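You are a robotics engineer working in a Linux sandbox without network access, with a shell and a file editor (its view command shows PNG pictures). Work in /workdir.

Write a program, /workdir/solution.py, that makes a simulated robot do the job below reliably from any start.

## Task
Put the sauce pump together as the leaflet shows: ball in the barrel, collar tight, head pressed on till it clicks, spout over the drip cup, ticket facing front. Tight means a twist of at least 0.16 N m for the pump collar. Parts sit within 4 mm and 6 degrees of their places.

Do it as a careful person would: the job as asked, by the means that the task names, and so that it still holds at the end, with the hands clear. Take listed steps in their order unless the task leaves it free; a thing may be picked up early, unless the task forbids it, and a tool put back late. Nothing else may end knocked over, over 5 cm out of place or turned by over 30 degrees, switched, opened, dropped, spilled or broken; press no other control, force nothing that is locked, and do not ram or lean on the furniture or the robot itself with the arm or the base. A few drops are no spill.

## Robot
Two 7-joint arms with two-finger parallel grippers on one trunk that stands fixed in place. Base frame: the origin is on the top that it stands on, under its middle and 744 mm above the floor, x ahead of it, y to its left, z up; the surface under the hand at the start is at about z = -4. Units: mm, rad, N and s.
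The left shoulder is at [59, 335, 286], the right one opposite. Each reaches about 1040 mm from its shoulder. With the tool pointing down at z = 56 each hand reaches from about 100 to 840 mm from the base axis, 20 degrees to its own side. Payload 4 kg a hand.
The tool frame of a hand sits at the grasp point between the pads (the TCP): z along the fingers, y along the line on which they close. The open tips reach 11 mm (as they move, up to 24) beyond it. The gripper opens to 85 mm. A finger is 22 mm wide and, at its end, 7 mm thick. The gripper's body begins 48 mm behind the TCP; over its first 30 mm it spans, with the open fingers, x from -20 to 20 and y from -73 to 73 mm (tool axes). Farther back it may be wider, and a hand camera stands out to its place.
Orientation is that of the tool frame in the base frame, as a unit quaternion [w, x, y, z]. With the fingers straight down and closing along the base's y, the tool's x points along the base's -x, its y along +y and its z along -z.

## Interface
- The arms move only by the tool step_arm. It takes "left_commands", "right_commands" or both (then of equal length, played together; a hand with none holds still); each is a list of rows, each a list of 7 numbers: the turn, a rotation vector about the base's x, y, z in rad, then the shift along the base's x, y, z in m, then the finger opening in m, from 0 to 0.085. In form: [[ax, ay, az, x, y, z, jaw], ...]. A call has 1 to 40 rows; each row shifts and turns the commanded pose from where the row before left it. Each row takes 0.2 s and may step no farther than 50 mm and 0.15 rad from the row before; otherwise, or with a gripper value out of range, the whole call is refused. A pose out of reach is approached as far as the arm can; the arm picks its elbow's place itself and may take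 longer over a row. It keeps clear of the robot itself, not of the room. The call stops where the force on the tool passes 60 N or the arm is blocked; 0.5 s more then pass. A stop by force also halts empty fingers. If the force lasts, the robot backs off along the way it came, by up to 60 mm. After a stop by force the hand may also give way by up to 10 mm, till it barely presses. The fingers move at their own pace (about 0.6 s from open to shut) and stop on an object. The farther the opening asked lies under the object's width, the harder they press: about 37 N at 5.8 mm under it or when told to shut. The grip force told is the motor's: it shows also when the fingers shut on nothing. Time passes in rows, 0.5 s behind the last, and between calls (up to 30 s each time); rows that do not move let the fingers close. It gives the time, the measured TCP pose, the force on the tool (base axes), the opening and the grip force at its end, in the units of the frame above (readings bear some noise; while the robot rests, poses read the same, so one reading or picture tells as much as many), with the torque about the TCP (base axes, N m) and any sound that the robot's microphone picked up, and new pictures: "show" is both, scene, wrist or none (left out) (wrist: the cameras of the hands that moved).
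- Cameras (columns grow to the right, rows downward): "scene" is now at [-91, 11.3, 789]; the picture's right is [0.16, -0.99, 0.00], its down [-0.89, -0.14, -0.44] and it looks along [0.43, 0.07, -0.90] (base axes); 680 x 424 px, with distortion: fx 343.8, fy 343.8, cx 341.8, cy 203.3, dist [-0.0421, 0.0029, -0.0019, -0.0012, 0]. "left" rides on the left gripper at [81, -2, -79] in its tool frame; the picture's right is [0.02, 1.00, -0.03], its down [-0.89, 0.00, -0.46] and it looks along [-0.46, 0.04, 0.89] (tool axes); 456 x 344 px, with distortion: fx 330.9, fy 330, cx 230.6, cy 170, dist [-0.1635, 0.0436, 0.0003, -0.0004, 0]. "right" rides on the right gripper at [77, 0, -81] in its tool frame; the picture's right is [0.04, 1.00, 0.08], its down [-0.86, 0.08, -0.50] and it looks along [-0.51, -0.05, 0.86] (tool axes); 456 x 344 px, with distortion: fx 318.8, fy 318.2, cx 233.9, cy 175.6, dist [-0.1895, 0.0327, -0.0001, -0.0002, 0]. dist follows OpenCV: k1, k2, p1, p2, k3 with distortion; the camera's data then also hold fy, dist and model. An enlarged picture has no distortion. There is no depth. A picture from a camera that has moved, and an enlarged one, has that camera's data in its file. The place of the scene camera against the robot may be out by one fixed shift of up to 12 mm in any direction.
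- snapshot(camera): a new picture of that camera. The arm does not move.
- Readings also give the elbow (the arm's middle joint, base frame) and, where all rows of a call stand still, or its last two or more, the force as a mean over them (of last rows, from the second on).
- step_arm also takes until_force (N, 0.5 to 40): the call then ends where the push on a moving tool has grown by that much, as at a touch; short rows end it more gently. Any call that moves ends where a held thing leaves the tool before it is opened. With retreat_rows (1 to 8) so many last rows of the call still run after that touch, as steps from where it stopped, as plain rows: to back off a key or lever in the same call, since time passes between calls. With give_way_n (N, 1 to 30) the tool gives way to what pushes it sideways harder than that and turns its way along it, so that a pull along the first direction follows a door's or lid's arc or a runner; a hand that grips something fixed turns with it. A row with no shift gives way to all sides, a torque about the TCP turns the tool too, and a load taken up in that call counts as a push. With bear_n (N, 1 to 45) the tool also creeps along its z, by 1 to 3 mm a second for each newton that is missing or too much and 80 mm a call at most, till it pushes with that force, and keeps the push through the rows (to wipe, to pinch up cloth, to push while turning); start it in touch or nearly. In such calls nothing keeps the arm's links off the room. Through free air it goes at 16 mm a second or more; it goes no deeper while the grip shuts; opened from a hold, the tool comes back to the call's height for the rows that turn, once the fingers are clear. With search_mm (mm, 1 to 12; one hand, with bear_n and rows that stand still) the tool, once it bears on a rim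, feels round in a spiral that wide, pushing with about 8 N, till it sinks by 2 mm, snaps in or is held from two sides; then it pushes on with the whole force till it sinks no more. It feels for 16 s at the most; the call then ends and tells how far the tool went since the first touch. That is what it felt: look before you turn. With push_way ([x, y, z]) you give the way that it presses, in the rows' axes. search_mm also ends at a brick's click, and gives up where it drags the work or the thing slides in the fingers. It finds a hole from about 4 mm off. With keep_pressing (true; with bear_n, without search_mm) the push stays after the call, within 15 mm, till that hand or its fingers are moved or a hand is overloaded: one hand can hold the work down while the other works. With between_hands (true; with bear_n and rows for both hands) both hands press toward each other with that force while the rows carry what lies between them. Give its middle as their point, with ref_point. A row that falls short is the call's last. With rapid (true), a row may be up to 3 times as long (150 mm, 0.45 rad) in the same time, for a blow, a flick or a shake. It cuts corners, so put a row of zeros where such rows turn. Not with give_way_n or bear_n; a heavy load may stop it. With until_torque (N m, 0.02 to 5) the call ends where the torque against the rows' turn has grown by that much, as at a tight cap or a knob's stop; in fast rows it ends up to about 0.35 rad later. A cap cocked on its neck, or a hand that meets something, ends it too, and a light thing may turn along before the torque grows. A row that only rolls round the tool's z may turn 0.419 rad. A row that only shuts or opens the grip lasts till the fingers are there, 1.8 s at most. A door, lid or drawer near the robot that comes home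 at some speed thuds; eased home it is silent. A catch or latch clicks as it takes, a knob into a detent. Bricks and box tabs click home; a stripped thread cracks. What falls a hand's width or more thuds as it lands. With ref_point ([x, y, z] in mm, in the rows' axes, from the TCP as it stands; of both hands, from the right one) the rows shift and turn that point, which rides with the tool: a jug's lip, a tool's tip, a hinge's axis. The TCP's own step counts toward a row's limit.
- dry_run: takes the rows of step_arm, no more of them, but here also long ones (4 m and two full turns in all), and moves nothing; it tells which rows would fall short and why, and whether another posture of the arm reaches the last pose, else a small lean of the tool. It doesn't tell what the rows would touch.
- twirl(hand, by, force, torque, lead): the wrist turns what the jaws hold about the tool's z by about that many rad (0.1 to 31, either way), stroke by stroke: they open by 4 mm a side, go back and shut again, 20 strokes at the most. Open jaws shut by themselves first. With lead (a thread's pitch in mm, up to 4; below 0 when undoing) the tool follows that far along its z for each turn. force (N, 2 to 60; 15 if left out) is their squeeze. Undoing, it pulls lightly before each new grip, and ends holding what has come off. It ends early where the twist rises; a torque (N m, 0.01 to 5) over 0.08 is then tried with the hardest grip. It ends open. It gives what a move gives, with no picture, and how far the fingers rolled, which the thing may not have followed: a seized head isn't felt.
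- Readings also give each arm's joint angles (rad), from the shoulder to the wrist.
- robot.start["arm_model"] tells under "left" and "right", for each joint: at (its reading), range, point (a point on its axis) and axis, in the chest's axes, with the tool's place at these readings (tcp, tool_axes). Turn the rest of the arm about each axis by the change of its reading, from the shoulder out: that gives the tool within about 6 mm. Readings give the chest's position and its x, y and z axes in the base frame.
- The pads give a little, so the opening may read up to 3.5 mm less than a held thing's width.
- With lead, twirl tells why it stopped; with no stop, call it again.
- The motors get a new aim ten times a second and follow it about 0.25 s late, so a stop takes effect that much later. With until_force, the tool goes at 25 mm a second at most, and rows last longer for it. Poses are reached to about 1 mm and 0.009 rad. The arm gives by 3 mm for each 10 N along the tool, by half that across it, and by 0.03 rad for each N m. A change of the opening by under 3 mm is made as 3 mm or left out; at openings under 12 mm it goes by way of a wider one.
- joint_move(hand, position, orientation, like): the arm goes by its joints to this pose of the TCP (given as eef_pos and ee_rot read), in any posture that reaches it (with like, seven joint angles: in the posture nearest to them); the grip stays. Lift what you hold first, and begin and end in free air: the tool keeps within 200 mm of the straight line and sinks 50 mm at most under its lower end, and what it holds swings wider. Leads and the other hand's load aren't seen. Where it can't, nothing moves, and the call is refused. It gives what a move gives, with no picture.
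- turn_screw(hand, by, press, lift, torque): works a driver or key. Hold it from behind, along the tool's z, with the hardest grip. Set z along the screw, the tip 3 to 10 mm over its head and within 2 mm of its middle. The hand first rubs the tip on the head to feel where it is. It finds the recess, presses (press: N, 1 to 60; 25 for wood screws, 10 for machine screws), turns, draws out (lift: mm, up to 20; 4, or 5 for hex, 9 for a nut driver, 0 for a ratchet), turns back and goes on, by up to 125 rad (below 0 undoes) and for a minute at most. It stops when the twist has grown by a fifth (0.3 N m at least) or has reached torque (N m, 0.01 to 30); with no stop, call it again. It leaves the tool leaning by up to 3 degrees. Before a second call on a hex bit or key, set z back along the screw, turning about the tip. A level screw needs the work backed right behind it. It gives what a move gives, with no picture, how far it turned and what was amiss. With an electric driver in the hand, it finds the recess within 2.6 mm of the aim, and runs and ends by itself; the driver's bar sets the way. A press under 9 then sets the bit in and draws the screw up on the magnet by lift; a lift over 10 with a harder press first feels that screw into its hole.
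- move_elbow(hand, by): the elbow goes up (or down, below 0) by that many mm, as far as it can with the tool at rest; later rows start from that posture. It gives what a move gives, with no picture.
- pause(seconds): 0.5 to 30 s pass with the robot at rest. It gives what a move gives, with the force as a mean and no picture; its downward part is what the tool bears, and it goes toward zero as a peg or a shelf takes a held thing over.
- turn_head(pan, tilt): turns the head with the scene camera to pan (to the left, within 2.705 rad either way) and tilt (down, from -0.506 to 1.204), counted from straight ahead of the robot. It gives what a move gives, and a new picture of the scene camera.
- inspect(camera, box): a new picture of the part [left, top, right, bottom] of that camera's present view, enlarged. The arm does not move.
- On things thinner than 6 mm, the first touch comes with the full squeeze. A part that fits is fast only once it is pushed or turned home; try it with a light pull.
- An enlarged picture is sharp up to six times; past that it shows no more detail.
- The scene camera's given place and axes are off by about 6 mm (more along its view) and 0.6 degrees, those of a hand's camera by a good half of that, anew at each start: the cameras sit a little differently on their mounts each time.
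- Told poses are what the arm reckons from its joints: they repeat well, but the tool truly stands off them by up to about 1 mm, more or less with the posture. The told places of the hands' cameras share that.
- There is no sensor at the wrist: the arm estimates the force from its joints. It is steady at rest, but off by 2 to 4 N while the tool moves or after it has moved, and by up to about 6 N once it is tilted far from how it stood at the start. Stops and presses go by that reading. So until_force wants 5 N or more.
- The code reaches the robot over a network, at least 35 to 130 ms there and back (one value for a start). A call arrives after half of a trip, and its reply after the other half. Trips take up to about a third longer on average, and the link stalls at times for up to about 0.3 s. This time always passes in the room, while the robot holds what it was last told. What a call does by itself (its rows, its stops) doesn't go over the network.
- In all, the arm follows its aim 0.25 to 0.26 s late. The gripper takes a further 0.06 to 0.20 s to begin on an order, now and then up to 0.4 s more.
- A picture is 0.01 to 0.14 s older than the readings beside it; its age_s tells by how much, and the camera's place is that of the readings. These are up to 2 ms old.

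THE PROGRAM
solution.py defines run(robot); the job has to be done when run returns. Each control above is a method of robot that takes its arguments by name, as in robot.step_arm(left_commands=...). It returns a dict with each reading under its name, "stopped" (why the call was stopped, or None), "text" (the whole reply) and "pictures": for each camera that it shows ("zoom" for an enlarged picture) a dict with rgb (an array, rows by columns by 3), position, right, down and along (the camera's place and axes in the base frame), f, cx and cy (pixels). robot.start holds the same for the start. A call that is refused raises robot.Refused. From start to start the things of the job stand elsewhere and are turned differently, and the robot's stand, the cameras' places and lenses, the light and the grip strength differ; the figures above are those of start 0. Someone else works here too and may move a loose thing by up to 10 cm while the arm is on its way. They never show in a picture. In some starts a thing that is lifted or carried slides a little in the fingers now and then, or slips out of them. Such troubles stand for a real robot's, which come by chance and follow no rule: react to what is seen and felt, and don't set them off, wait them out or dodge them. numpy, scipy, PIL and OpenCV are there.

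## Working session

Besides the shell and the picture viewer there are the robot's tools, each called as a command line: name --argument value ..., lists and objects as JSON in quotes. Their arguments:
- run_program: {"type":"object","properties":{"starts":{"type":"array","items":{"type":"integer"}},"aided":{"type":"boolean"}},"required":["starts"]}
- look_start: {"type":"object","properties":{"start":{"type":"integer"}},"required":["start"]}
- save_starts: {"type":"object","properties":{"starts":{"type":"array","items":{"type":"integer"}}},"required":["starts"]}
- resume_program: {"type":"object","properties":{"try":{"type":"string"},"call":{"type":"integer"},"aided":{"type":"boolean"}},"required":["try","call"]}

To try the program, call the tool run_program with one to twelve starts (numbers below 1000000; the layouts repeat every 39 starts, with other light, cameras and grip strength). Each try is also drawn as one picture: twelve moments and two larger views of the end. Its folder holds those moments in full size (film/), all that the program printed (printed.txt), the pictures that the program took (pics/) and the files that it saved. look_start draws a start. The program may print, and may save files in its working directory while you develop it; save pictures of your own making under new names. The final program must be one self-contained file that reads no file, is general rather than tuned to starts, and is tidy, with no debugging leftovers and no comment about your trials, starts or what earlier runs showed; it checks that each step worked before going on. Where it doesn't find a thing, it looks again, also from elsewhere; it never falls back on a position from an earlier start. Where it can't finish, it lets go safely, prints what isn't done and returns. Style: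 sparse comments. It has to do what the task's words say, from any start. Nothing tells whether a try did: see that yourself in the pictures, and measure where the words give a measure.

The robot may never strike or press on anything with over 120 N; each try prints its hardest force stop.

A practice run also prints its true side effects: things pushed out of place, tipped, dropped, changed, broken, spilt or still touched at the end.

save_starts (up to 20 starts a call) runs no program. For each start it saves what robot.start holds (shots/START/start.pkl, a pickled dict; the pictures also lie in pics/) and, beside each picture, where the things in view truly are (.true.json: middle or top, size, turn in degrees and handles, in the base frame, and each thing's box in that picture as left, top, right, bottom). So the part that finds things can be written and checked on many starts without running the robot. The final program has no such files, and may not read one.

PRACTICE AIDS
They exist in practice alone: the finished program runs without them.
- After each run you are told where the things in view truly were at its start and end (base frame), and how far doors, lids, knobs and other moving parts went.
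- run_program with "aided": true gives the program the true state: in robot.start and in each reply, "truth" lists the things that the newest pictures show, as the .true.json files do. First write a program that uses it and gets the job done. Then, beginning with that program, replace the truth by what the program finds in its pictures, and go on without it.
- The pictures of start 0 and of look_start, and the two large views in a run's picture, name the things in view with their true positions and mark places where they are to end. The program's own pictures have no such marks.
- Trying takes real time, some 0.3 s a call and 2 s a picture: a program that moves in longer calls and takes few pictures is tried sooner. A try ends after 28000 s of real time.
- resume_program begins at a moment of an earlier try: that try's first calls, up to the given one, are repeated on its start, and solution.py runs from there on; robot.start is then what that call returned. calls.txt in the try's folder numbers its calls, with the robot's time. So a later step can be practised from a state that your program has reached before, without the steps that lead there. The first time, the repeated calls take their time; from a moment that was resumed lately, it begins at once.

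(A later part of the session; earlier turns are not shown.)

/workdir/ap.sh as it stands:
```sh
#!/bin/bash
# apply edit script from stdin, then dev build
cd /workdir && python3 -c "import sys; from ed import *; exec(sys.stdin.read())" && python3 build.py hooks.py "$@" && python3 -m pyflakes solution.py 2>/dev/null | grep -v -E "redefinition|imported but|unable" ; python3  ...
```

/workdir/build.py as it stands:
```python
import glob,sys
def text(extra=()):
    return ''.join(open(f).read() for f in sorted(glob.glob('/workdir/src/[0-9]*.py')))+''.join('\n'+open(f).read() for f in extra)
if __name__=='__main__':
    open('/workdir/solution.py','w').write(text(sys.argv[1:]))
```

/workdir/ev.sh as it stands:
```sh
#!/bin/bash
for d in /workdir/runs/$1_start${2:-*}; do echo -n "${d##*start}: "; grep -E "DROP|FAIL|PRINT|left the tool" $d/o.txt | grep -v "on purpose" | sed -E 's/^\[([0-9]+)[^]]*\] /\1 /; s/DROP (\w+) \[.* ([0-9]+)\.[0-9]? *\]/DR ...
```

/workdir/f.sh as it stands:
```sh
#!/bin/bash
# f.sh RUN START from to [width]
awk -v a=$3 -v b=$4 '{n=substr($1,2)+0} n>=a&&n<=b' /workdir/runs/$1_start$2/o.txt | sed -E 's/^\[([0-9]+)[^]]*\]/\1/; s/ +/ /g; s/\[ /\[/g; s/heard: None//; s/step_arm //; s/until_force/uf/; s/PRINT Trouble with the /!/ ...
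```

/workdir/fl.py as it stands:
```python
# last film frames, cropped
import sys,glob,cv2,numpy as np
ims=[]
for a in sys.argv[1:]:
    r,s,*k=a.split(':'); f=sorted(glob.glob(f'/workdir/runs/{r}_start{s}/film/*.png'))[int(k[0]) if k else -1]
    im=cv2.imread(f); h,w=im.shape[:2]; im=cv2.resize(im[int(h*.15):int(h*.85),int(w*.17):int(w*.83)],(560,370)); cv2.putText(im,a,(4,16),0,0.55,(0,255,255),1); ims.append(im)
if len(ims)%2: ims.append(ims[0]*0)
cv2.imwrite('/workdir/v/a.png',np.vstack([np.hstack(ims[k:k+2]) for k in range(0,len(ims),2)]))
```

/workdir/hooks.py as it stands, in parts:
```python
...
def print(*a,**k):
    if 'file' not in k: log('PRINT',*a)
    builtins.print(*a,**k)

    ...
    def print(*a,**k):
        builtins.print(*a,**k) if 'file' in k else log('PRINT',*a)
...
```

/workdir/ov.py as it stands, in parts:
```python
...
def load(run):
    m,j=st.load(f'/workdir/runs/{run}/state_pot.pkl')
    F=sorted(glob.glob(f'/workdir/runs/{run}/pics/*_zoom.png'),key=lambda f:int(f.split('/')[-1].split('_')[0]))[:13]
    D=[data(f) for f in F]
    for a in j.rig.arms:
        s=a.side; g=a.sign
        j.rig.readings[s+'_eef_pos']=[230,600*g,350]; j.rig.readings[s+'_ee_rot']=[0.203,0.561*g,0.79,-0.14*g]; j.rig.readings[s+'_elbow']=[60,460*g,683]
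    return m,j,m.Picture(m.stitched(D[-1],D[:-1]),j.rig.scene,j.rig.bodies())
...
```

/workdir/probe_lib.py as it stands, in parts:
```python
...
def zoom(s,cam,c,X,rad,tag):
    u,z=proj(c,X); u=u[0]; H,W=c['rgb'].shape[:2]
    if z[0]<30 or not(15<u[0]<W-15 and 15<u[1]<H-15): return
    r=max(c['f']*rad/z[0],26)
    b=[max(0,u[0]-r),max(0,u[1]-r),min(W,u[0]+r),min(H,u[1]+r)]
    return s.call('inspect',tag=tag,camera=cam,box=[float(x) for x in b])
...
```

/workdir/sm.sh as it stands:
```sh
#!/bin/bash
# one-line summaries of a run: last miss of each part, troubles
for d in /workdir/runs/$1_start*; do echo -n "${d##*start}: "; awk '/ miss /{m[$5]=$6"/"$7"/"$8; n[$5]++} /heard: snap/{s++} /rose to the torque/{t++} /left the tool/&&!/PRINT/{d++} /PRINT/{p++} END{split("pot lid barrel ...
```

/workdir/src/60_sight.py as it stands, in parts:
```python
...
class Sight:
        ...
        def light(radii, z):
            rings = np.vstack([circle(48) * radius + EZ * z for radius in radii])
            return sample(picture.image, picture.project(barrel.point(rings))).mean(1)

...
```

resume_program --try "074_start200" --call 549 --aided true

```text
start 200: the program ran to its end; ended at 650 s after 8 calls; force stops 0; side effects: none; picture: runs/076_start200/film.png
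truly, at the start (base frame, mm): square sauce pot middle [415.0, 289.0, 47.0], turned -160.0 degrees; sauce pot lid middle [104.0, 170.0, 12.0], turned -126.0 degrees; pump barrel middle [460.0, -193.0, 67.0], turned 145.0 degrees; valve ball middle [380.0, -206.0, 10.0], turned 132.0 degrees; pump spring middle [485.0, -88.0, 15.0], turned -113.0 degrees; pump plunger middle [307.0, -70.0, 36.0], turned 146.0 degrees; drip cup middle [220.0, -20.0, 10.0], turned -86.0 degrees; oyster sauce ticket middle [357.0, 409.0, 25.0], turned 111.0 degrees; pump collar middle [104.0, -197.0, 13.0], turned -83.0 degrees; pump head middle [243.0, -384.0, 11.0], turned 62.0 degrees; draining board middle [399.0, -202.0, 19.0], turned -90.0 degrees; tasting cups carton middle [672.0, -385.0, 92.0], turned -89.0 degrees; leaflet middle [627.0, 24.0, 124.0], turned -93.0 degrees; ticket rest middle [357.0, 409.0, 5.0], turned -69.0 degrees
truly, at the end (base frame, mm): square sauce pot middle [375.0, 55.0, 53.0], turned 180.0 degrees; sauce pot lid middle [375.0, 56.0, 112.0], turned 180.0 degrees; pump barrel middle [375.0, 56.0, 77.0], turned 165.0 degrees; valve ball middle [375.0, 56.0, 79.0], turned -177.0 degrees; pump spring middle [377.0, 49.0, 150.0], turned -145.0 degrees; pump plunger middle [307.0, -70.0, 36.0], turned 146.0 degrees; drip cup middle [220.0, -20.0, 10.0], turned -86.0 degrees; oyster sauce ticket middle [357.0, 409.0, 25.0], turned 111.0 degrees; pump collar middle [104.0, -197.0, 13.0], turned -83.0 degrees; pump head middle [243.0, -384.0, 11.0], turned 62.0 degrees; ticket rest middle [357.0, 409.0, 5.0], turned -69.0 degrees
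```

resume_program --try "074_start212" --call 684 --aided true

```text
start 212: the program ran to its end; ended at 1254 s after 161 calls; force stops 0; side effects: pump spring was dropped, not set down; picture: runs/077_start212/film.png
truly, at the start (base frame, mm): square sauce pot middle [325.0, 196.0, 43.0], turned 13.0 degrees; sauce pot lid middle [163.0, 176.0, 7.0], turned -9.0 degrees; pump barrel middle [415.0, -187.0, 62.0], turned 73.0 degrees; valve ball middle [355.0, -253.0, 5.0], turned -108.0 degrees; pump spring middle [347.0, 81.0, 10.0], turned -4.0 degrees; pump plunger middle [556.0, -283.0, 26.0], turned 36.0 degrees; drip cup middle [178.0, -195.0, 6.0], turned -78.0 degrees; oyster sauce ticket middle [267.0, 358.0, 20.0], turned 31.0 degrees; pump collar middle [192.0, -109.0, 8.0], turned -61.0 degrees; pump head middle [363.0, -377.0, 6.0], turned -81.0 degrees; tasting cups carton middle [606.0, -468.0, 93.0], turned -96.0 degrees; draining board middle [383.0, -244.0, 15.0], turned -85.0 degrees; leaflet middle [630.0, 3.0, 135.0], turned -91.0 degrees; ticket rest middle [267.0, 358.0, 1.0], turned -149.0 degrees; tasting cups carton middle [630.0, 438.0, 93.0], turned -89.0 degrees
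truly, at the end (base frame, mm): square sauce pot middle [357.0, -4.0, 48.0], turned -4.0 degrees; sauce pot lid middle [357.0, -4.0, 106.0], turned -2.0 degrees; pump barrel middle [357.0, -5.0, 72.0], turned 69.0 degrees; pump spring middle [359.0, -5.0, 100.0], turned -20.0 degrees; pump plunger middle [357.0, -5.0, 150.0], turned -45.0 degrees; drip cup middle [178.0, -195.0, 6.0], turned -78.0 degrees; oyster sauce ticket middle [267.0, 358.0, 20.0], turned 31.0 degrees; pump collar middle [357.0, -4.0, 124.0], turned -103.0 degrees; pump head middle [363.0, -377.0, 6.0], turned -81.0 degrees; ticket rest middle [267.0, 358.0, 1.0], turned -149.0 degrees
```

resume_program --try "074_start197" --call 1004 --aided true

```text
start 197: the program ran to its end; ended at 1349 s after 57 calls; force stops 0; side effects: none; picture: runs/078_start197/film.png
truly, at the start (base frame, mm): square sauce pot middle [347.0, 99.0, 40.0], turned -106.0 degrees; sauce pot lid middle [131.0, 195.0, 5.0], turned 149.0 degrees; pump barrel middle [427.0, -222.0, 59.0], turned -99.0 degrees; valve ball middle [288.0, -265.0, 3.0], turned 107.0 degrees; pump spring middle [115.0, -72.0, 8.0], turned 66.0 degrees; pump plunger middle [411.0, -380.0, 24.0], turned -164.0 degrees; drip cup middle [176.0, -322.0, 4.0], turned 105.0 degrees; oyster sauce ticket middle [368.0, 256.0, 18.0], turned 142.0 degrees; pump collar middle [91.0, -220.0, 6.0], turned -105.0 degrees; pump head middle [269.0, -406.0, 4.0], turned -83.0 degrees; tasting cups carton middle [549.0, -517.0, 98.0], turned -76.0 degrees; leaflet middle [575.0, -99.0, 124.0], turned -95.0 degrees; draining board middle [355.0, -243.0, 13.0], turned -124.0 degrees
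truly, at the end (base frame, mm): square sauce pot middle [313.0, -20.0, 46.0], turned -93.0 degrees; sauce pot lid middle [311.0, -21.0, 103.0], turned 176.0 degrees; pump barrel middle [311.0, -20.0, 69.0], turned 113.0 degrees; pump plunger middle [311.0, -20.0, 145.0], turned 169.0 degrees; drip cup middle [221.0, -18.0, 9.0], turned -173.0 degrees; oyster sauce ticket middle [368.0, 256.0, 18.0], turned 142.0 degrees; pump collar middle [311.0, -21.0, 120.0], turned -141.0 degrees; pump head middle [271.0, -19.0, 181.0], turned -92.0 degrees; child shirts carton middle [494.0, 789.0, 98.0], turned -93.0 degrees; tasting cups carton middle [549.0, -517.0, 98.0], turned -76.0 degrees
```

```bash
cd /workdir && ./f.sh 075 198 768 900 150 | grep -v "^[0-9]* m[0-9]" | head -20; cat runs/076_start200/o.txt; ls runs/076_start200/pics | tail -3; python3 - <<'EOF'
import pickle,cv2,numpy as np,json,glob
f=sorted(glob.glob('/workdir/runs/076_start200/pics/*zoom.png'))[-1]
im=cv2.imread(f).mean(2); h,w=im.shape; j=json.load(open(f[:-3]+'json')); s=j['f']/(290-46)
for ph in np.arange(0,1,0.2):
  for RR in [(22,),(21,22,23)]:
    a=(np.arange(48)+ph)*2*np.pi/48
    v=np.concatenate([im[np.round(h/2+s*R*np.sin(a)).astype(int),np.round(w/2+s*R*np.cos(a)).astype(int)] for R in RR])
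    print(round((v/np.minimum(np.roll(v,1),np.roll(v,-1))).min(),2),end=' ')
EOF
```

```text
768 plan ticket 0.2r left cost 9.8 grip 1.3 tilt 12 roll -2.0
770 JOINT left [0.475, 0.412, 0.703, 1.524, 2.407, -0.466, -0.574]
771 JOINT left [-0.377, 0.421, -0.553, 1.494, 0.6, 0.426, 1.51]
772 JOINT left [-0.586, 0.524, -0.939, 1.484, 1.0, 0.562, 1.239]
779 left {'uf': 8.0} pos [333.9, 527.4, 59.9] F [-1.4, 2.0, 0.2] open 18.0 stop: 
781 left {} pos [333.7, 527.4, 95.9] F [-0.7, 2.1, -0.4] open 0.0 stop: stopped in row 5 (left hand): the held thing left the tool; the comman 
781 !ticket: it slipped out of the fingers.
803 miss ticket 461.2 -1.4 154.1
803 plan ticket 0.2r left cost 10.3 grip 1.3 tilt 12 roll -2.0
810 left {'uf': 8.0} pos [334.9, 526.1, 59.9] F [-1.0, 1.0, 1.3] open 17.6 stop: 
817 slide [-0.4 0.2 -0.1] [0.1 -0. 0.3]
819 left {'uf': 6.0} pos [239.2, 68.9, 61.8] F [-2.0, 2.7, 2.7] open 3.6 TOUCH 
824 miss ticket 1.2 0.1 0.8
828 END maxrss 291 cpu 8
[549 0s 523r] STEP spring
[554 642s 528r] miss spring 0.0 0.0 0.0
[556 650s 533r] END maxrss 123 cpu 1
597_zoom.json
597_zoom.png
0.58 0.58 0.42 0.42 0.68 0.68 0.62 0.62 0.61 0.61 
```

```bash
cd /workdir && ./ap.sh <<'EOF'
sub('55','[0, 450, 300, roll, 0, -0.9]','[0, 450, 250, roll, 0, -0.9]')
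sub('60','''light([22], 116)
        if np.any(rim < 0.7 *''','''light(range(21, 25), 116)
        if np.any(rim < 0.75 *''')
EOF
python3 - <<'EOF'
import pickle,cv2,numpy as np,json
r=[]
for d,n,k,f in pickle.load(open('/workdir/cont.pkl','rb')):
    f='/workdir/'+f
    im=cv2.imread(f).mean(2); h,w=im.shape; j=json.load(open(f[:-3]+'json')); s=j['f']/(290-46); q=[]
    for dx,dy in ((0,0),(2,0),(-2,0),(0,2),(0,-2)):
        a=np.arange(48)*2*np.pi/48
        v=np.concatenate([im[np.round(h/2+s*(dy+R*np.sin(a))).astype(int),np.round(w/2+s*(dx+R*np.cos(a))).astype(int)] for R in range(21,25)])
        q.append(float(round((v/np.minimum(np.roll(v,1),np.roll(v,-1))).min(),2)))
    r.append((min(q),max(q),d[-3:]+k))
print(sorted(r)[:5])
EOF
```

```text
Traceback (most recent call last):
  File "<stdin>", line 8, in <module>
IndexError: index 347 is out of bounds for axis 0 with size 347
```

resume_program --try "074_start200" --call 549 --aided true

```text
start 200: the program ran to its end; ended at 783 s after 109 calls; force stops 0; side effects: none; picture: runs/079_start200/film.png
truly, at the start (base frame, mm): square sauce pot middle [415.0, 289.0, 47.0], turned -160.0 degrees; sauce pot lid middle [104.0, 170.0, 12.0], turned -126.0 degrees; pump barrel middle [460.0, -193.0, 67.0], turned 145.0 degrees; valve ball middle [380.0, -206.0, 10.0], turned 132.0 degrees; pump spring middle [485.0, -88.0, 15.0], turned -113.0 degrees; pump plunger middle [307.0, -70.0, 36.0], turned 146.0 degrees; drip cup middle [220.0, -20.0, 10.0], turned -86.0 degrees; oyster sauce ticket middle [357.0, 409.0, 25.0], turned 111.0 degrees; pump collar middle [104.0, -197.0, 13.0], turned -83.0 degrees; pump head middle [243.0, -384.0, 11.0], turned 62.0 degrees; draining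 board middle [399.0, -202.0, 19.0], turned -90.0 degrees; tasting cups carton middle [672.0, -385.0, 92.0], turned -89.0 degrees; leaflet middle [627.0, 24.0, 124.0], turned -93.0 degrees; ticket rest middle [357.0, 409.0, 5.0], turned -69.0 degrees
truly, at the end (base frame, mm): square sauce pot middle [375.0, 55.0, 53.0], turned 180.0 degrees; sauce pot lid middle [375.0, 56.0, 112.0], turned 180.0 degrees; pump barrel middle [374.0, 55.0, 77.0], turned 163.0 degrees; valve ball middle [374.0, 55.0, 79.0], turned -178.0 degrees; pump spring middle [374.0, 54.0, 105.0], turned -47.0 degrees; pump plunger middle [307.0, -70.0, 36.0], turned 146.0 degrees; drip cup middle [220.0, -20.0, 10.0], turned -86.0 degrees; oyster sauce ticket middle [357.0, 409.0, 25.0], turned 111.0 degrees; pump collar middle [104.0, -197.0, 13.0], turned -83.0 degrees; pump head middle [243.0, -384.0, 11.0], turned 62.0 degrees; ticket rest middle [357.0, 409.0, 5.0], turned -69.0 degrees
```

resume_program --try "074_start198" --call 744 --aided true

```text
start 198: the program ran to its end; ended at 983 s after 61 calls; force stops 0; side effects: none; picture: runs/080_start198/film.png
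truly, at the start (base frame, mm): square sauce pot middle [406.0, 344.0, 49.0], turned 117.0 degrees; sauce pot lid middle [218.0, 387.0, 14.0], turned -13.0 degrees; pump barrel middle [325.0, -117.0, 68.0], turned -163.0 degrees; pump spring middle [93.0, 121.0, 16.0], turned -62.0 degrees; pump plunger middle [239.0, -13.0, 32.0], turned 165.0 degrees; drip cup middle [145.0, -30.0, 12.0], turned 118.0 degrees; oyster sauce ticket middle [335.0, 524.0, 27.0], turned 113.0 degrees; pump collar middle [92.0, -126.0, 15.0], turned -119.0 degrees; pump head middle [82.0, -233.0, 13.0], turned -77.0 degrees; leaflet middle [502.0, 40.0, 123.0], turned -91.0 degrees; draining board middle [278.0, -121.0, 21.0], turned -100.0 degrees; tasting cups carton middle [569.0, 585.0, 107.0], turned -128.0 degrees; tasting cups carton middle [538.0, -338.0, 107.0], turned -102.0 degrees; ticket rest middle [335.0, 524.0, 7.0], turned -67.0 degrees
truly, at the end (base frame, mm): square sauce pot middle [291.0, 168.0, 55.0], turned -5.0 degrees; sauce pot lid middle [291.0, 168.0, 112.0], turned 175.0 degrees; pump plunger middle [291.0, 168.0, 156.0], turned 158.0 degrees; drip cup middle [199.0, 172.0, 18.0], turned 145.0 degrees; oyster sauce ticket middle [238.0, 73.0, 29.0], turned -93.0 degrees; pump collar middle [291.0, 168.0, 130.0], turned 95.0 degrees; pump head middle [251.0, 171.0, 192.0], turned -93.0 degrees; ticket rest middle [335.0, 524.0, 7.0], turned -67.0 degrees; tasting cups carton middle [569.0, 585.0, 107.0], turned -128.0 degrees
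```

```bash
cd /workdir && grep -A8 "^def sample" src/*.py | cut -d- -f2- | head -12; python3 - <<'EOF'
import pickle,cv2,numpy as np,json
r=[]
for d,n,k,f in pickle.load(open('/workdir/cont.pkl','rb')):
    f='/workdir/'+f
    im=cv2.imread(f).mean(2); h,w=im.shape; j=json.load(open(f[:-3]+'json')); s=j['f']/(290-46); q=[]
    for dx,dy in ((0,0),(2,0),(-2,0),(0,2),(0,-2)):
        a=np.arange(48)*2*np.pi/48
        v=np.concatenate([im[np.clip(np.round(h/2+s*(dy+R*np.sin(a))).astype(int),0,h-1),np.round(w/2+s*(dx+R*np.cos(a))).astype(int)] for R in range(21,25)])
        q.append(float(round((v/np.minimum(np.roll(v,1),np.roll(v,-1))).min(),2)))
    r.append((min(q),max(q),d[-3:]+k))
print(sorted(r)[:5])
EOF
./f.sh 080 198 744 900 130 | grep -v "^[0-9]* m[0-9]" | head -12
```

```text
src/30_vision.py:def sample(image, pixels):
    flat = pixels.reshape(len(pixels), -1, 2).astype(np.float32)
    values = cv2.remap(image, flat, None, cv2.INTER_LINEAR, borderMode=cv2.BORDER_REPLICATE)
    return values.reshape(pixels.shape[:-1] + image.shape[2:]).astype(np.float32)


def slopes(planes, smoothing, blur):
    """The local means of the products xx, xy and yy of the slopes in some image planes."""
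    sums = np.zeros((3, *planes[0].shape), np.float32)
[(0.51, 0.62, '200spring'), (0.72, 0.96, '141spring'), (0.74, 0.94, '203ball'), (0.74, 0.96, '141ball'), (0.77, 0.96, '203spring')]
744 STEP ticket
744 miss ticket 463.1 -5.7 154.4
744 plan ticket 0.0r left cost 2.9 grip 1.3 tilt 12 roll 1.2
750 JOINT left [0.808, 0.89, 1.609, 1.646, 1.484, -1.012, -2.548]
751 JOINT left [-0.119, 0.417, -0.166, 1.606, 0.304, 0.23, -0.75]
752 JOINT left [0.456, 0.456, 0.672, 1.627, -0.967, 0.363, 0.33]
760 left {'uf': 8.0} pos [334.2, 527.2, 59.1] F [-0.6, 2.6, 0.4] open 18.0 stop: 
767 slide [0.7 0.1 1.3] [0. 0. 0.1]
769 left {'uf': 6.0} pos [238.9, 69.5, 63.0] F [-2.0, 0.6, 0.9] open 3.6 TOUCH 
774 miss ticket 4.8 -0.2 7.2
774 plan ticket 0.1r left cost 1.6 grip 1.3 tilt 14 roll -0.7
783 left {'uf': 8.0} pos [244.7, 68.7, 60.6] F [-1.1, 0.1, -0.3] open 18.0 stop: 
```

```bash
cd /workdir && python3 - <<'EOF'
import pickle,cv2,numpy as np,json
for RR in (range(23,27),range(24,28)):
  r=[]
  for d,n,k,f in pickle.load(open('/workdir/cont.pkl','rb')):
    f='/workdir/'+f
    im=cv2.imread(f).mean(2); h,w=im.shape; j=json.load(open(f[:-3]+'json')); s=j['f']/(290-46); q=[]
    for dx,dy in ((0,0),(2.5,0),(-2.5,0),(0,2.5),(0,-2.5)):
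        a=np.arange(48)*2*np.pi/48
        v=np.concatenate([im[np.clip(np.round(h/2+s*(dy+R*np.sin(a))).astype(int),0,h-1),np.round(w/2+s*(dx+R*np.cos(a))).astype(int)] for R in RR])
        q.append(float(round((v/np.minimum(np.roll(v,1),np.roll(v,-1))).min(),2)))
    r.append((min(q),max(q),d[-3:]+k))
  print(sorted(r)[:5])
EOF
./f.sh 080 198 760 900 150 | head -24
```

```text
[(0.46, 0.61, '200spring'), (0.9, 0.95, '203ball'), (0.9, 0.98, '137spring'), (0.91, 0.96, '119ball'), (0.91, 0.97, '212spring')]
[(0.46, 0.64, '200spring'), (0.91, 0.96, '119ball'), (0.92, 0.96, '203ball'), (0.93, 0.95, '119spring'), (0.93, 0.95, '168ball')]
760 left {'uf': 8.0} pos [334.2, 527.2, 59.1] F [-0.6, 2.6, 0.4] open 18.0 stop: 
767 m2 ticket 0.75 s0.90/0.90@0.1 l0.67/0.84@0.7 r0.76/0.86@0.8 at [237.5 72.3 52.8] tilt 0.0 err [0.5 -0.7 1.8]
767 slide [0.7 0.1 1.3] [0. 0. 0.1]
769 left {'uf': 6.0} pos [238.9, 69.5, 63.0] F [-2.0, 0.6, 0.9] open 3.6 TOUCH 
774 m3 ticket 0.83 s0.84/0.88@0.2 l0.82/0.86@0.9 r0.88/0.91@0.8 at [241. 72.2 29.7] tilt 7.2 err [-0. 0.2 0.7]
774 miss ticket 4.8 -0.2 7.2
774 plan ticket 0.1r left cost 1.6 grip 1.3 tilt 14 roll -0.7
781 m4 ticket 0.87 s0.79/0.81@0.3 l0.88/0.89@0.9 r0.90/0.92@0.8 at [241.1 72.2 29.8] tilt 7.1 err [0.1 0.2 0.8]
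783 left {'uf': 8.0} pos [244.7, 68.7, 60.6] F [-1.1, 0.1, -0.3] open 18.0 stop: 
789 m5 ticket 0.74 s0.00/0.00@0.1 l0.69/0.83@0.7 r0.77/0.85@0.8 at [238.9 70.9 54.4] tilt 1.0 err [0.9 -1.1 2.4]
789 slide [1. -0.3 -2.1] [0.2 0.6 0.2]
793 m6 ticket 0.72 s0.20/0.20@0.1 l0.65/0.80@0.7 r0.76/0.86@0.8 at [238.9 70.1 53.3] tilt 0.7 err [0.9 -1.9 3.3]
793 slide [1. 0.3 -0.3] [-0.2 0.5 0. ]
795 left {'uf': 6.0} pos [238.7, 69.7, 60.8] F [-0.8, -0.6, 1.2] open 3.6 TOUCH 
800 m7 ticket 0.86 s0.85/0.88@0.3 l0.85/0.89@0.9 r0.86/0.90@0.8 at [238.5 72.6 29.9] tilt 0.7 err [0.5 -0.4 0.9]
800 miss ticket 1.0 0.3 0.7
804 END maxrss 141 cpu 6
```

```bash
cd /workdir && ./ap.sh <<'EOF'
sub('60','light(range(21, 25), 116)','light(range(23, 27), 116)')
EOF
rm -f drop.json resume.txt stop.txt; cp -r src src_081; python3 lint.py | tail -1
```

```text
lines 2461 longest 127
```

run_program --starts '[242,243,244,245,246,247,248,249]'

```text
start 242: the program ran to its end; ended at 714 s after 553 calls; force stops 0; side effects: none; picture: runs/081_start242/film.png
truly, at the start (base frame, mm): square sauce pot middle [403.0, 215.0, 42.0], turned 10.0 degrees; sauce pot lid middle [219.0, 4.0, 5.0], turned -80.0 degrees; pump barrel middle [481.0, -325.0, 62.0], turned 162.0 degrees; valve ball middle [415.0, -420.0, 3.0], turned 95.0 degrees; pump spring middle [296.0, -474.0, 8.0], turned 52.0 degrees; drip cup middle [190.0, -319.0, 3.0], turned -48.0 degrees; oyster sauce ticket middle [224.0, 160.0, 19.0], turned 136.0 degrees; pump collar middle [326.0, -371.0, 6.0], turned 15.0 degrees; pump head middle [457.0, -499.0, 4.0], turned -122.0 degrees; leaflet middle [649.0, -126.0, 117.0], turned -80.0 degrees; draining board middle [456.0, -373.0, 13.0], turned -95.0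 degrees; tasting cups carton middle [647.0, -573.0, 95.0], turned -29.0 degrees; tasting cups carton middle [562.0, 316.0, 95.0], turned -48.0 degrees
truly, at the end (base frame, mm): square sauce pot middle [371.0, -127.0, 48.0], turned 4.0 degrees; sauce pot lid middle [370.0, -127.0, 108.0], turned -86.0 degrees; pump barrel middle [370.0, -125.0, 73.0], turned -119.0 degrees; pump plunger middle [370.0, -126.0, 153.0], turned -154.0 degrees; drip cup middle [275.0, -136.0, 9.0], turned 123.0 degrees; oyster sauce ticket middle [333.0, -234.0, 21.0], turned -84.0 degrees; pump collar middle [370.0, -127.0, 127.0], turned 76.0 degrees; pump head middle [328.0, -130.0, 191.0], turned -84.0 degrees; child shirts carton middle [449.0, 696.0, 86.0], turned -86.0 degrees; folded red t-shirt middle [1.0, 803.0, 42.0], turned -84.0 degrees

start 243: the program ran to its end; ended at 560 s after 491 calls; force stops 0; side effects: none; picture: runs/081_start243/film.png
truly, at the start (base frame, mm): square sauce pot middle [366.0, 277.0, 40.0], turned -2.0 degrees; sauce pot lid middle [142.0, 156.0, 5.0], turned -61.0 degrees; pump barrel middle [419.0, -107.0, 59.0], turned -118.0 degrees; valve ball middle [341.0, -199.0, 3.0], turned -19.0 degrees; pump spring middle [381.0, -108.0, 13.0], turned 167.0 degrees; pump plunger middle [174.0, 16.0, 24.0], turned 167.0 degrees; drip cup middle [222.0, -214.0, 4.0], turned -99.0 degrees; oyster sauce ticket middle [319.0, 478.0, 18.0], turned 87.0 degrees; pump collar middle [174.0, -143.0, 6.0], turned -96.0 degrees; pump head middle [340.0, -325.0, 4.0], turned -73.0 degrees; leaflet middle [584.0, 34.0, 131.0], turned -91.0 degrees; tasting cups carton middle [628.0, -346.0, 96.0], turned -91.0 degrees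; draining board middle [378.0, -152.0, 13.0], turned -95.0 degrees
truly, at the end (base frame, mm): square sauce pot middle [353.0, 119.0, 46.0], turned 0.0 degrees; sauce pot lid middle [353.0, 118.0, 103.0], turned -89.0 degrees; pump barrel middle [353.0, 118.0, 69.0], turned -110.0 degrees; valve ball middle [353.0, 117.0, 71.0], turned 47.0 degrees; pump spring middle [354.0, 118.0, 96.0], turned -177.0 degrees; pump plunger middle [353.0, 118.0, 146.0], turned 175.0 degrees; drip cup middle [262.0, 116.0, 9.0], turned 38.0 degrees; oyster sauce ticket middle [309.0, 20.0, 20.0], turned -88.0 degrees; pump collar middle [353.0, 118.0, 121.0], turned 99.0 degrees; pump head middle [313.0, 117.0, 182.0], turned -88.0 degrees; ticket rest middle [319.0, 478.0, -1.0], turned -93.0 degrees

start 244: the program ran to its end; ended at 879 s after 658 calls; force stops 0; side effects: none; picture: runs/081_start244/film.png
truly, at the start (base frame, mm): square sauce pot middle [433.0, 541.0, 42.0], turned 113.0 degrees; sauce pot lid middle [278.0, 335.0, 6.0], turned 5.0 degrees; pump barrel middle [439.0, -48.0, 61.0], turned -68.0 degrees; valve ball middle [359.0, -85.0, 5.0], turned 8.0 degrees; pump spring middle [152.0, 9.0, 9.0], turned -106.0 degrees; pump plunger middle [319.0, 125.0, 31.0], turned -132.0 degrees; drip cup middle [153.0, -135.0, 5.0], turned -72.0 degrees; pump collar middle [358.0, 178.0, 13.0], turned 61.0 degrees; pump head middle [363.0, -236.0, 6.0], turned -77.0 degrees; draining board middle [391.0, -62.0, 14.0], turned -77.0 degrees; leaflet middle [597.0, 102.0, 126.0], turned -86.0 degrees; tasting cups carton middle [577.0, 628.0, 89.0], turned -71.0 degrees
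truly, at the end (base frame, mm): square sauce pot middle [350.0, 161.0, 47.0], turned 5.0 degrees; sauce pot lid middle [349.0, 160.0, 105.0], turned 5.0 degrees; pump plunger middle [349.0, 161.0, 149.0], turned -142.0 degrees; drip cup middle [258.0, 150.0, 11.0], turned 99.0 degrees; oyster sauce ticket middle [316.0, 58.0, 22.0], turned -83.0 degrees; pump collar middle [349.0, 160.0, 123.0], turned -151.0 degrees; pump head middle [308.0, 156.0, 186.0], turned -84.0 degrees; ticket rest middle [143.0, 477.0, 0.0], turned -102.0 degrees; tasting cups carton middle [577.0, 628.0, 89.0], turned -71.0 degrees
Trouble with the ticket: it slipped out of the fingers.
Trouble with the ticket: it slipped out of the fingers.

start 245: the program ran to its end; ended at 730 s after 592 calls; force stops 0; side effects: none; picture: runs/081_start245/film.png
truly, at the start (base frame, mm): square sauce pot middle [431.0, 174.0, 42.0], turned 67.0 degrees; sauce pot lid middle [168.0, 182.0, 5.0], turned 152.0 degrees; pump barrel middle [473.0, -285.0, 62.0], turned -130.0 degrees; valve ball middle [344.0, -314.0, 3.0], turned 57.0 degrees; pump spring middle [164.0, -114.0, 8.0], turned 55.0 degrees; pump plunger middle [374.0, -154.0, 31.0], turned -28.0 degrees; drip cup middle [247.0, -281.0, 4.0], turned -43.0 degrees; oyster sauce ticket middle [318.0, 217.0, 19.0], turned 94.0 degrees; pump collar middle [120.0, -202.0, 6.0], turned -109.0 degrees; pump head middle [397.0, -466.0, 4.0], turned -8.0 degrees; tasting cups carton middle [582.0, -530.0, 84.0], turned -138.0 degrees; leaflet middle [589.0, -32.0, 115.0], turned -96.0 degrees; draining board middle [407.0, -314.0, 13.0], turned -107.0 degrees; ticket rest middle [318.0, 217.0, -2.0], turned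 -86.0 degrees
truly, at the end (base frame, mm): square sauce pot middle [376.0, -37.0, 48.0], turned -6.0 degrees; sauce pot lid middle [376.0, -38.0, 109.0], turned 175.0 degrees; pump barrel middle [376.0, -37.0, 73.0], turned -135.0 degrees; valve ball middle [376.0, -36.0, 75.0], turned 33.0 degrees; pump plunger middle [376.0, -37.0, 154.0], turned -33.0 degrees; drip cup middle [279.0, -30.0, 9.0], turned 132.0 degrees; oyster sauce ticket middle [320.0, -136.0, 21.0], turned -94.0 degrees; pump collar middle [376.0, -38.0, 127.0], turned -32.0 degrees; pump head middle [333.0, -34.0, 192.0], turned -94.0 degrees; tasting cups carton middle [582.0, -530.0, 84.0], turned -138.0 degrees
Trouble with the ticket: the ticket has turned in the fingers.

start 246: the program ran to its end; ended at 628 s after 542 calls; force stops 0; side effects: none; picture: runs/081_start246/film.png
truly, at the start (base frame, mm): square sauce pot middle [507.0, 253.0, 47.0], turned 27.0 degrees; sauce pot lid middle [231.0, 349.0, 10.0], turned -34.0 degrees; pump barrel middle [435.0, -119.0, 67.0], turned 161.0 degrees; valve ball middle [356.0, -189.0, 8.0], turned 92.0 degrees; pump spring middle [359.0, 4.0, 19.0], turned 124.0 degrees; pump plunger middle [56.0, -148.0, 30.0], turned -164.0 degrees; drip cup middle [271.0, -198.0, 9.0], turned -98.0 degrees; oyster sauce ticket middle [381.0, 429.0, 24.0], turned 66.0 degrees; pump collar middle [144.0, -70.0, 11.0], turned -92.0 degrees; pump head middle [297.0, -280.0, 9.0], turned -80.0 degrees; tasting cups carton middle [621.0, -409.0, 101.0], turned -92.0 degrees; leaflet middle [635.0, -54.0, 126.0], turned -92.0 degrees; draining board middle [412.0, -145.0, 18.0], turned -86.0 degrees; ticket rest middle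 [381.0, 429.0, 4.0], turned -114.0 degrees
truly, at the end (base frame, mm): square sauce pot middle [379.0, 97.0, 53.0], turned -6.0 degrees; sauce pot lid middle [379.0, 97.0, 113.0], turned -6.0 degrees; pump barrel middle [378.0, 97.0, 78.0], turned 155.0 degrees; valve ball middle [379.0, 97.0, 80.0], turned 78.0 degrees; pump spring middle [377.0, 96.0, 106.0], turned 126.0 degrees; pump plunger middle [378.0, 97.0, 158.0], turned -170.0 degrees; drip cup middle [283.0, 103.0, 15.0], turned 123.0 degrees; oyster sauce ticket middle [323.0, -1.0, 26.0], turned -94.0 degrees; pump collar middle [379.0, 97.0, 132.0], turned -167.0 degrees; pump head middle [336.0, 100.0, 195.0], turned -94.0 degrees; ticket rest middle [380.0, 429.0, 4.0], turned -114.0 degrees
Trouble with the lid: it slipped out of the fingers.

start 247: the program ran to its end; ended at 634 s after 523 calls; force stops 0; side effects: none; picture: runs/081_start247/film.png
truly, at the start (base frame, mm): square sauce pot middle [373.0, 257.0, 49.0], turned -78.0 degrees; sauce pot lid middle [512.0, 371.0, 11.0], turned -36.0 degrees; pump barrel middle [407.0, -122.0, 69.0], turned -69.0 degrees; valve ball middle [341.0, -158.0, 9.0], turned 148.0 degrees; pump spring middle [145.0, 173.0, 14.0], turned -131.0 degrees; pump plunger middle [384.0, 54.0, 37.0], turned 37.0 degrees; drip cup middle [225.0, -179.0, 10.0], turned -85.0 degrees; oyster sauce ticket middle [215.0, 346.0, 25.0], turned 59.0 degrees; pump collar middle [112.0, -81.0, 12.0], turned -171.0 degrees; pump head middle [257.0, -263.0, 10.0], turned -78.0 degrees; draining board middle [360.0, -147.0, 19.0], turned -103.0 degrees; tasting cups carton middle [561.0, -398.0, 89.0], turned -74.0 degrees; leaflet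 middle [622.0, 18.0, 137.0], turned -101.0 degrees; tasting cups carton middle [698.0, 478.0, 89.0], turned -86.0 degrees; ticket rest middle [215.0, 346.0, 4.0], turned -121.0 degrees
truly, at the end (base frame, mm): square sauce pot middle [372.0, 97.0, 55.0], turned -99.0 degrees; sauce pot lid middle [371.0, 97.0, 116.0], turned -99.0 degrees; pump plunger middle [371.0, 97.0, 161.0], turned 26.0 degrees; drip cup middle [275.0, 108.0, 16.0], turned 43.0 degrees; oyster sauce ticket middle [311.0, 0.0, 27.0], turned -97.0 degrees; pump collar middle [371.0, 97.0, 135.0], turned 152.0 degrees; pump head middle [329.0, 102.0, 200.0], turned -97.0 degrees; ticket rest middle [215.0, 346.0, 4.0], turned -121.0 degrees

start 248: the program ran to its end; ended at 958 s after 768 calls; force stops 0; side effects: none; picture: runs/081_start248/film.png
truly, at the start (base frame, mm): square sauce pot middle [471.0, 461.0, 42.0], turned 2.0 degrees; sauce pot lid middle [327.0, 324.0, 7.0], turned -172.0 degrees; pump barrel middle [411.0, -74.0, 61.0], turned -145.0 degrees; valve ball middle [368.0, -147.0, 5.0], turned -68.0 degrees; pump spring middle [495.0, 11.0, 10.0], turned 70.0 degrees; pump plunger middle [460.0, -214.0, 1.0], turned -127.0 degrees; drip cup middle [196.0, -164.0, 5.0], turned 130.0 degrees; oyster sauce ticket middle [209.0, 407.0, 20.0], turned 87.0 degrees; pump collar middle [169.0, 29.0, 8.0], turned 36.0 degrees; pump head middle [293.0, -290.0, 6.0], turned -95.0 degrees; draining board middle [390.0, -103.0, 14.0], turned -68.0 degrees; leaflet middle [645.0, 145.0, 119.0], turned -84.0 degrees; tasting cups carton middle [622.0, -347.0, 99.0], turned -55.0 degrees; ticket rest middle [209.0, 407.0, 0.0], turned -93.0 degrees
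truly, at the end (base frame, mm): square sauce pot middle [379.0, 132.0, 47.0], turned -91.0 degrees; sauce pot lid middle [379.0, 133.0, 105.0], turned 180.0 degrees; pump barrel middle [378.0, 133.0, 71.0], turned -147.0 degrees; pump spring middle [378.0, 132.0, 98.0], turned 70.0 degrees; pump plunger middle [378.0, 133.0, 147.0], turned -73.0 degrees; drip cup middle [287.0, 130.0, 11.0], turned -78.0 degrees; oyster sauce ticket middle [334.0, 34.0, 22.0], turned -89.0 degrees; pump collar middle [379.0, 133.0, 122.0], turned 172.0 degrees; pump head middle [338.0, 131.0, 184.0], turned -88.0 degrees; ticket rest middle [209.0, 407.0, 0.0], turned -94.0 degrees
Trouble with the plunger: it slipped out of the fingers.
Trouble with the head: it slipped out of the fingers.

start 249: the program ran to its end; ended at 563 s after 481 calls; force stops 0; side effects: none; picture: runs/081_start249/film.png
truly, at the start (base frame, mm): square sauce pot middle [413.0, 356.0, 39.0], turned 166.0 degrees; sauce pot lid middle [352.0, 169.0, 4.0], turned 92.0 degrees; pump barrel middle [375.0, -229.0, 58.0], turned 44.0 degrees; pump spring middle [361.0, -158.0, 7.0], turned -128.0 degrees; pump plunger middle [295.0, -317.0, 23.0], turned -79.0 degrees; drip cup middle [169.0, -283.0, 3.0], turned 95.0 degrees; oyster sauce ticket middle [220.0, 306.0, 17.0], turned 89.0 degrees; pump collar middle [162.0, -102.0, 6.0], turned -56.0 degrees; pump head middle [328.0, -425.0, 4.0], turned -73.0 degrees; tasting cups carton middle [561.0, -451.0, 94.0], turned -61.0 degrees; leaflet middle [539.0, 56.0, 132.0], turned -90.0 degrees; draining board middle [337.0, -237.0, 12.0], turned -91.0 degrees
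truly, at the end (base frame, mm): square sauce pot middle [328.0, 15.0, 45.0], turned 87.0 degrees; sauce pot lid middle [328.0, 15.0, 101.0], turned 86.0 degrees; pump barrel middle [327.0, 16.0, 68.0], turned 39.0 degrees; pump spring middle [328.0, 16.0, 95.0], turned -145.0 degrees; pump plunger middle [327.0, 16.0, 144.0], turned -82.0 degrees; drip cup middle [237.0, 16.0, 8.0], turned -145.0 degrees; oyster sauce ticket middle [280.0, -80.0, 19.0], turned -91.0 degrees; pump collar middle [328.0, 15.0, 119.0], turned 136.0 degrees; pump head middle [288.0, 16.0, 180.0], turned -90.0 degrees; child shirts carton middle [502.0, 826.0, 84.0], turned -92.0 degrees; tasting cups carton middle [561.0, -451.0, 94.0], turned -61.0 degrees
```

```bash
cd /workdir; ./sm.sh 081; ./ev.sh 081; grep -h "END\|WARN" runs/081*/o.txt; python3 fl.py 081:242 081:244 081:245 081:248
```

```text
242: pot2 0.7/-0.0/0.1 lid2 1.1/0.6/0.2 bar2 0.8/1.4/0.4 plu2 0.4/-0.4/0.1 col4 1.0/-0.5/0.4 hea4 0.1/0.3/0.7 cup3 0.7/0.1/0.3 tic3 2.2/-0.1/0.5 snap1 tight1 drops0 prints0
243: pot2 0.8/0.2/0.2 lid2 0.2/0.9/0.2 bar2 0.8/0.4/0.6 plu2 0.9/0.8/0.3 col3 0.2/0.1/0.5 hea4 0.5/0.7/0.7 cup3 0.7/0.2/0.2 tic3 0.9/0.0/0.4 snap1 tight1 drops0 prints0
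244: pot2 0.6/-0.2/0.3 lid2 0.4/0.5/0.1 bar2 0.5/0.2/0.4 plu2 0.8/0.1/0.1 col3 0.6/0.2/0.2 hea4 0.6/0.9/1.0 cup3 0.6/-0.2/0.2 tic5 2.4/-0.4/2.1 snap1 tight1 drops2 prints2
245: pot2 0.6/0.6/0.6 lid2 0.9/1.4/0.4 bar2 0.4/0.6/0.8 plu2 1.0/0.3/0.3 col4 0.9/-0.2/0.5 hea4 0.7/1.3/1.2 cup3 2.4/0.4/0.2 tic4 3.3/0.1/3.9 snap1 tight1 drops0 prints1
246: pot2 0.8/0.2/0.1 lid3 1.0/0.7/0.2 bar2 0.6/0.1/0.9 plu2 0.8/0.5/0.1 col3 0.4/0.1/0.2 hea4 1.4/0.1/1.5 cup3 1.4/-0.1/0.1 tic3 2.5/-0.3/0.2 snap1 tight1 drops1 prints1
247: pot2 1.0/0.3/0.2 lid2 0.0/0.4/0.4 bar2 0.6/0.4/0.1 plu2 0.1/0.0/0.0 col3 0.1/-0.6/0.3 hea4 0.6/0.3/0.3 cup3 1.0/-0.0/0.2 tic3 1.3/-0.1/0.7 snap1 tight1 drops0 prints0
248: pot2 1.5/0.2/0.3 lid2 0.5/0.6/0.2 bar2 0.9/0.9/0.7 plu4 0.8/-0.1/0.3 col4 0.8/-0.7/0.2 hea7 1.1/0.7/0.3 cup3 1.0/0.2/0.1 tic4 1.5/-0.0/0.3 snap1 tight1 drops2 prints2
249: pot2 1.1/0.2/0.5 lid2 0.5/0.6/0.3 bar2 1.0/0.9/0.6 plu2 0.8/1.6/0.3 col3 0.7/0.6/0.4 hea3 0.9/0.4/0.7 cup3 2.8/-0.3/0.2 tic3 1.3/0.1/0.1 snap1 tight1 drops0 prints0
242: 
243: 
244: 538  SLIP|538 it slipped out of fingers.|574  SLIP|574 it slipped out of fingers.|
245: 496 ticket has turned in fingers.|
246: 155  SLIP|155 it slipped out of fingers.|
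247: 
248: 312  SLIP|312 it slipped out of fingers.|455  SLIP|455 it slipped out of fingers.|
249: 
[553 710s 1074r] END maxrss 336 cpu 99
[491 557s 896r] END maxrss 337 cpu 90
[658 876s 1786r] END maxrss 339 cpu 691
[592 726s 1089r] END maxrss 330 cpu 106
[542 624s 984r] END maxrss 331 cpu 99
[523 630s 1030r] END maxrss 343 cpu 143
[768 953s 1422r] END maxrss 345 cpu 233
[481 560s 911r] END maxrss 333 cpu 101
```

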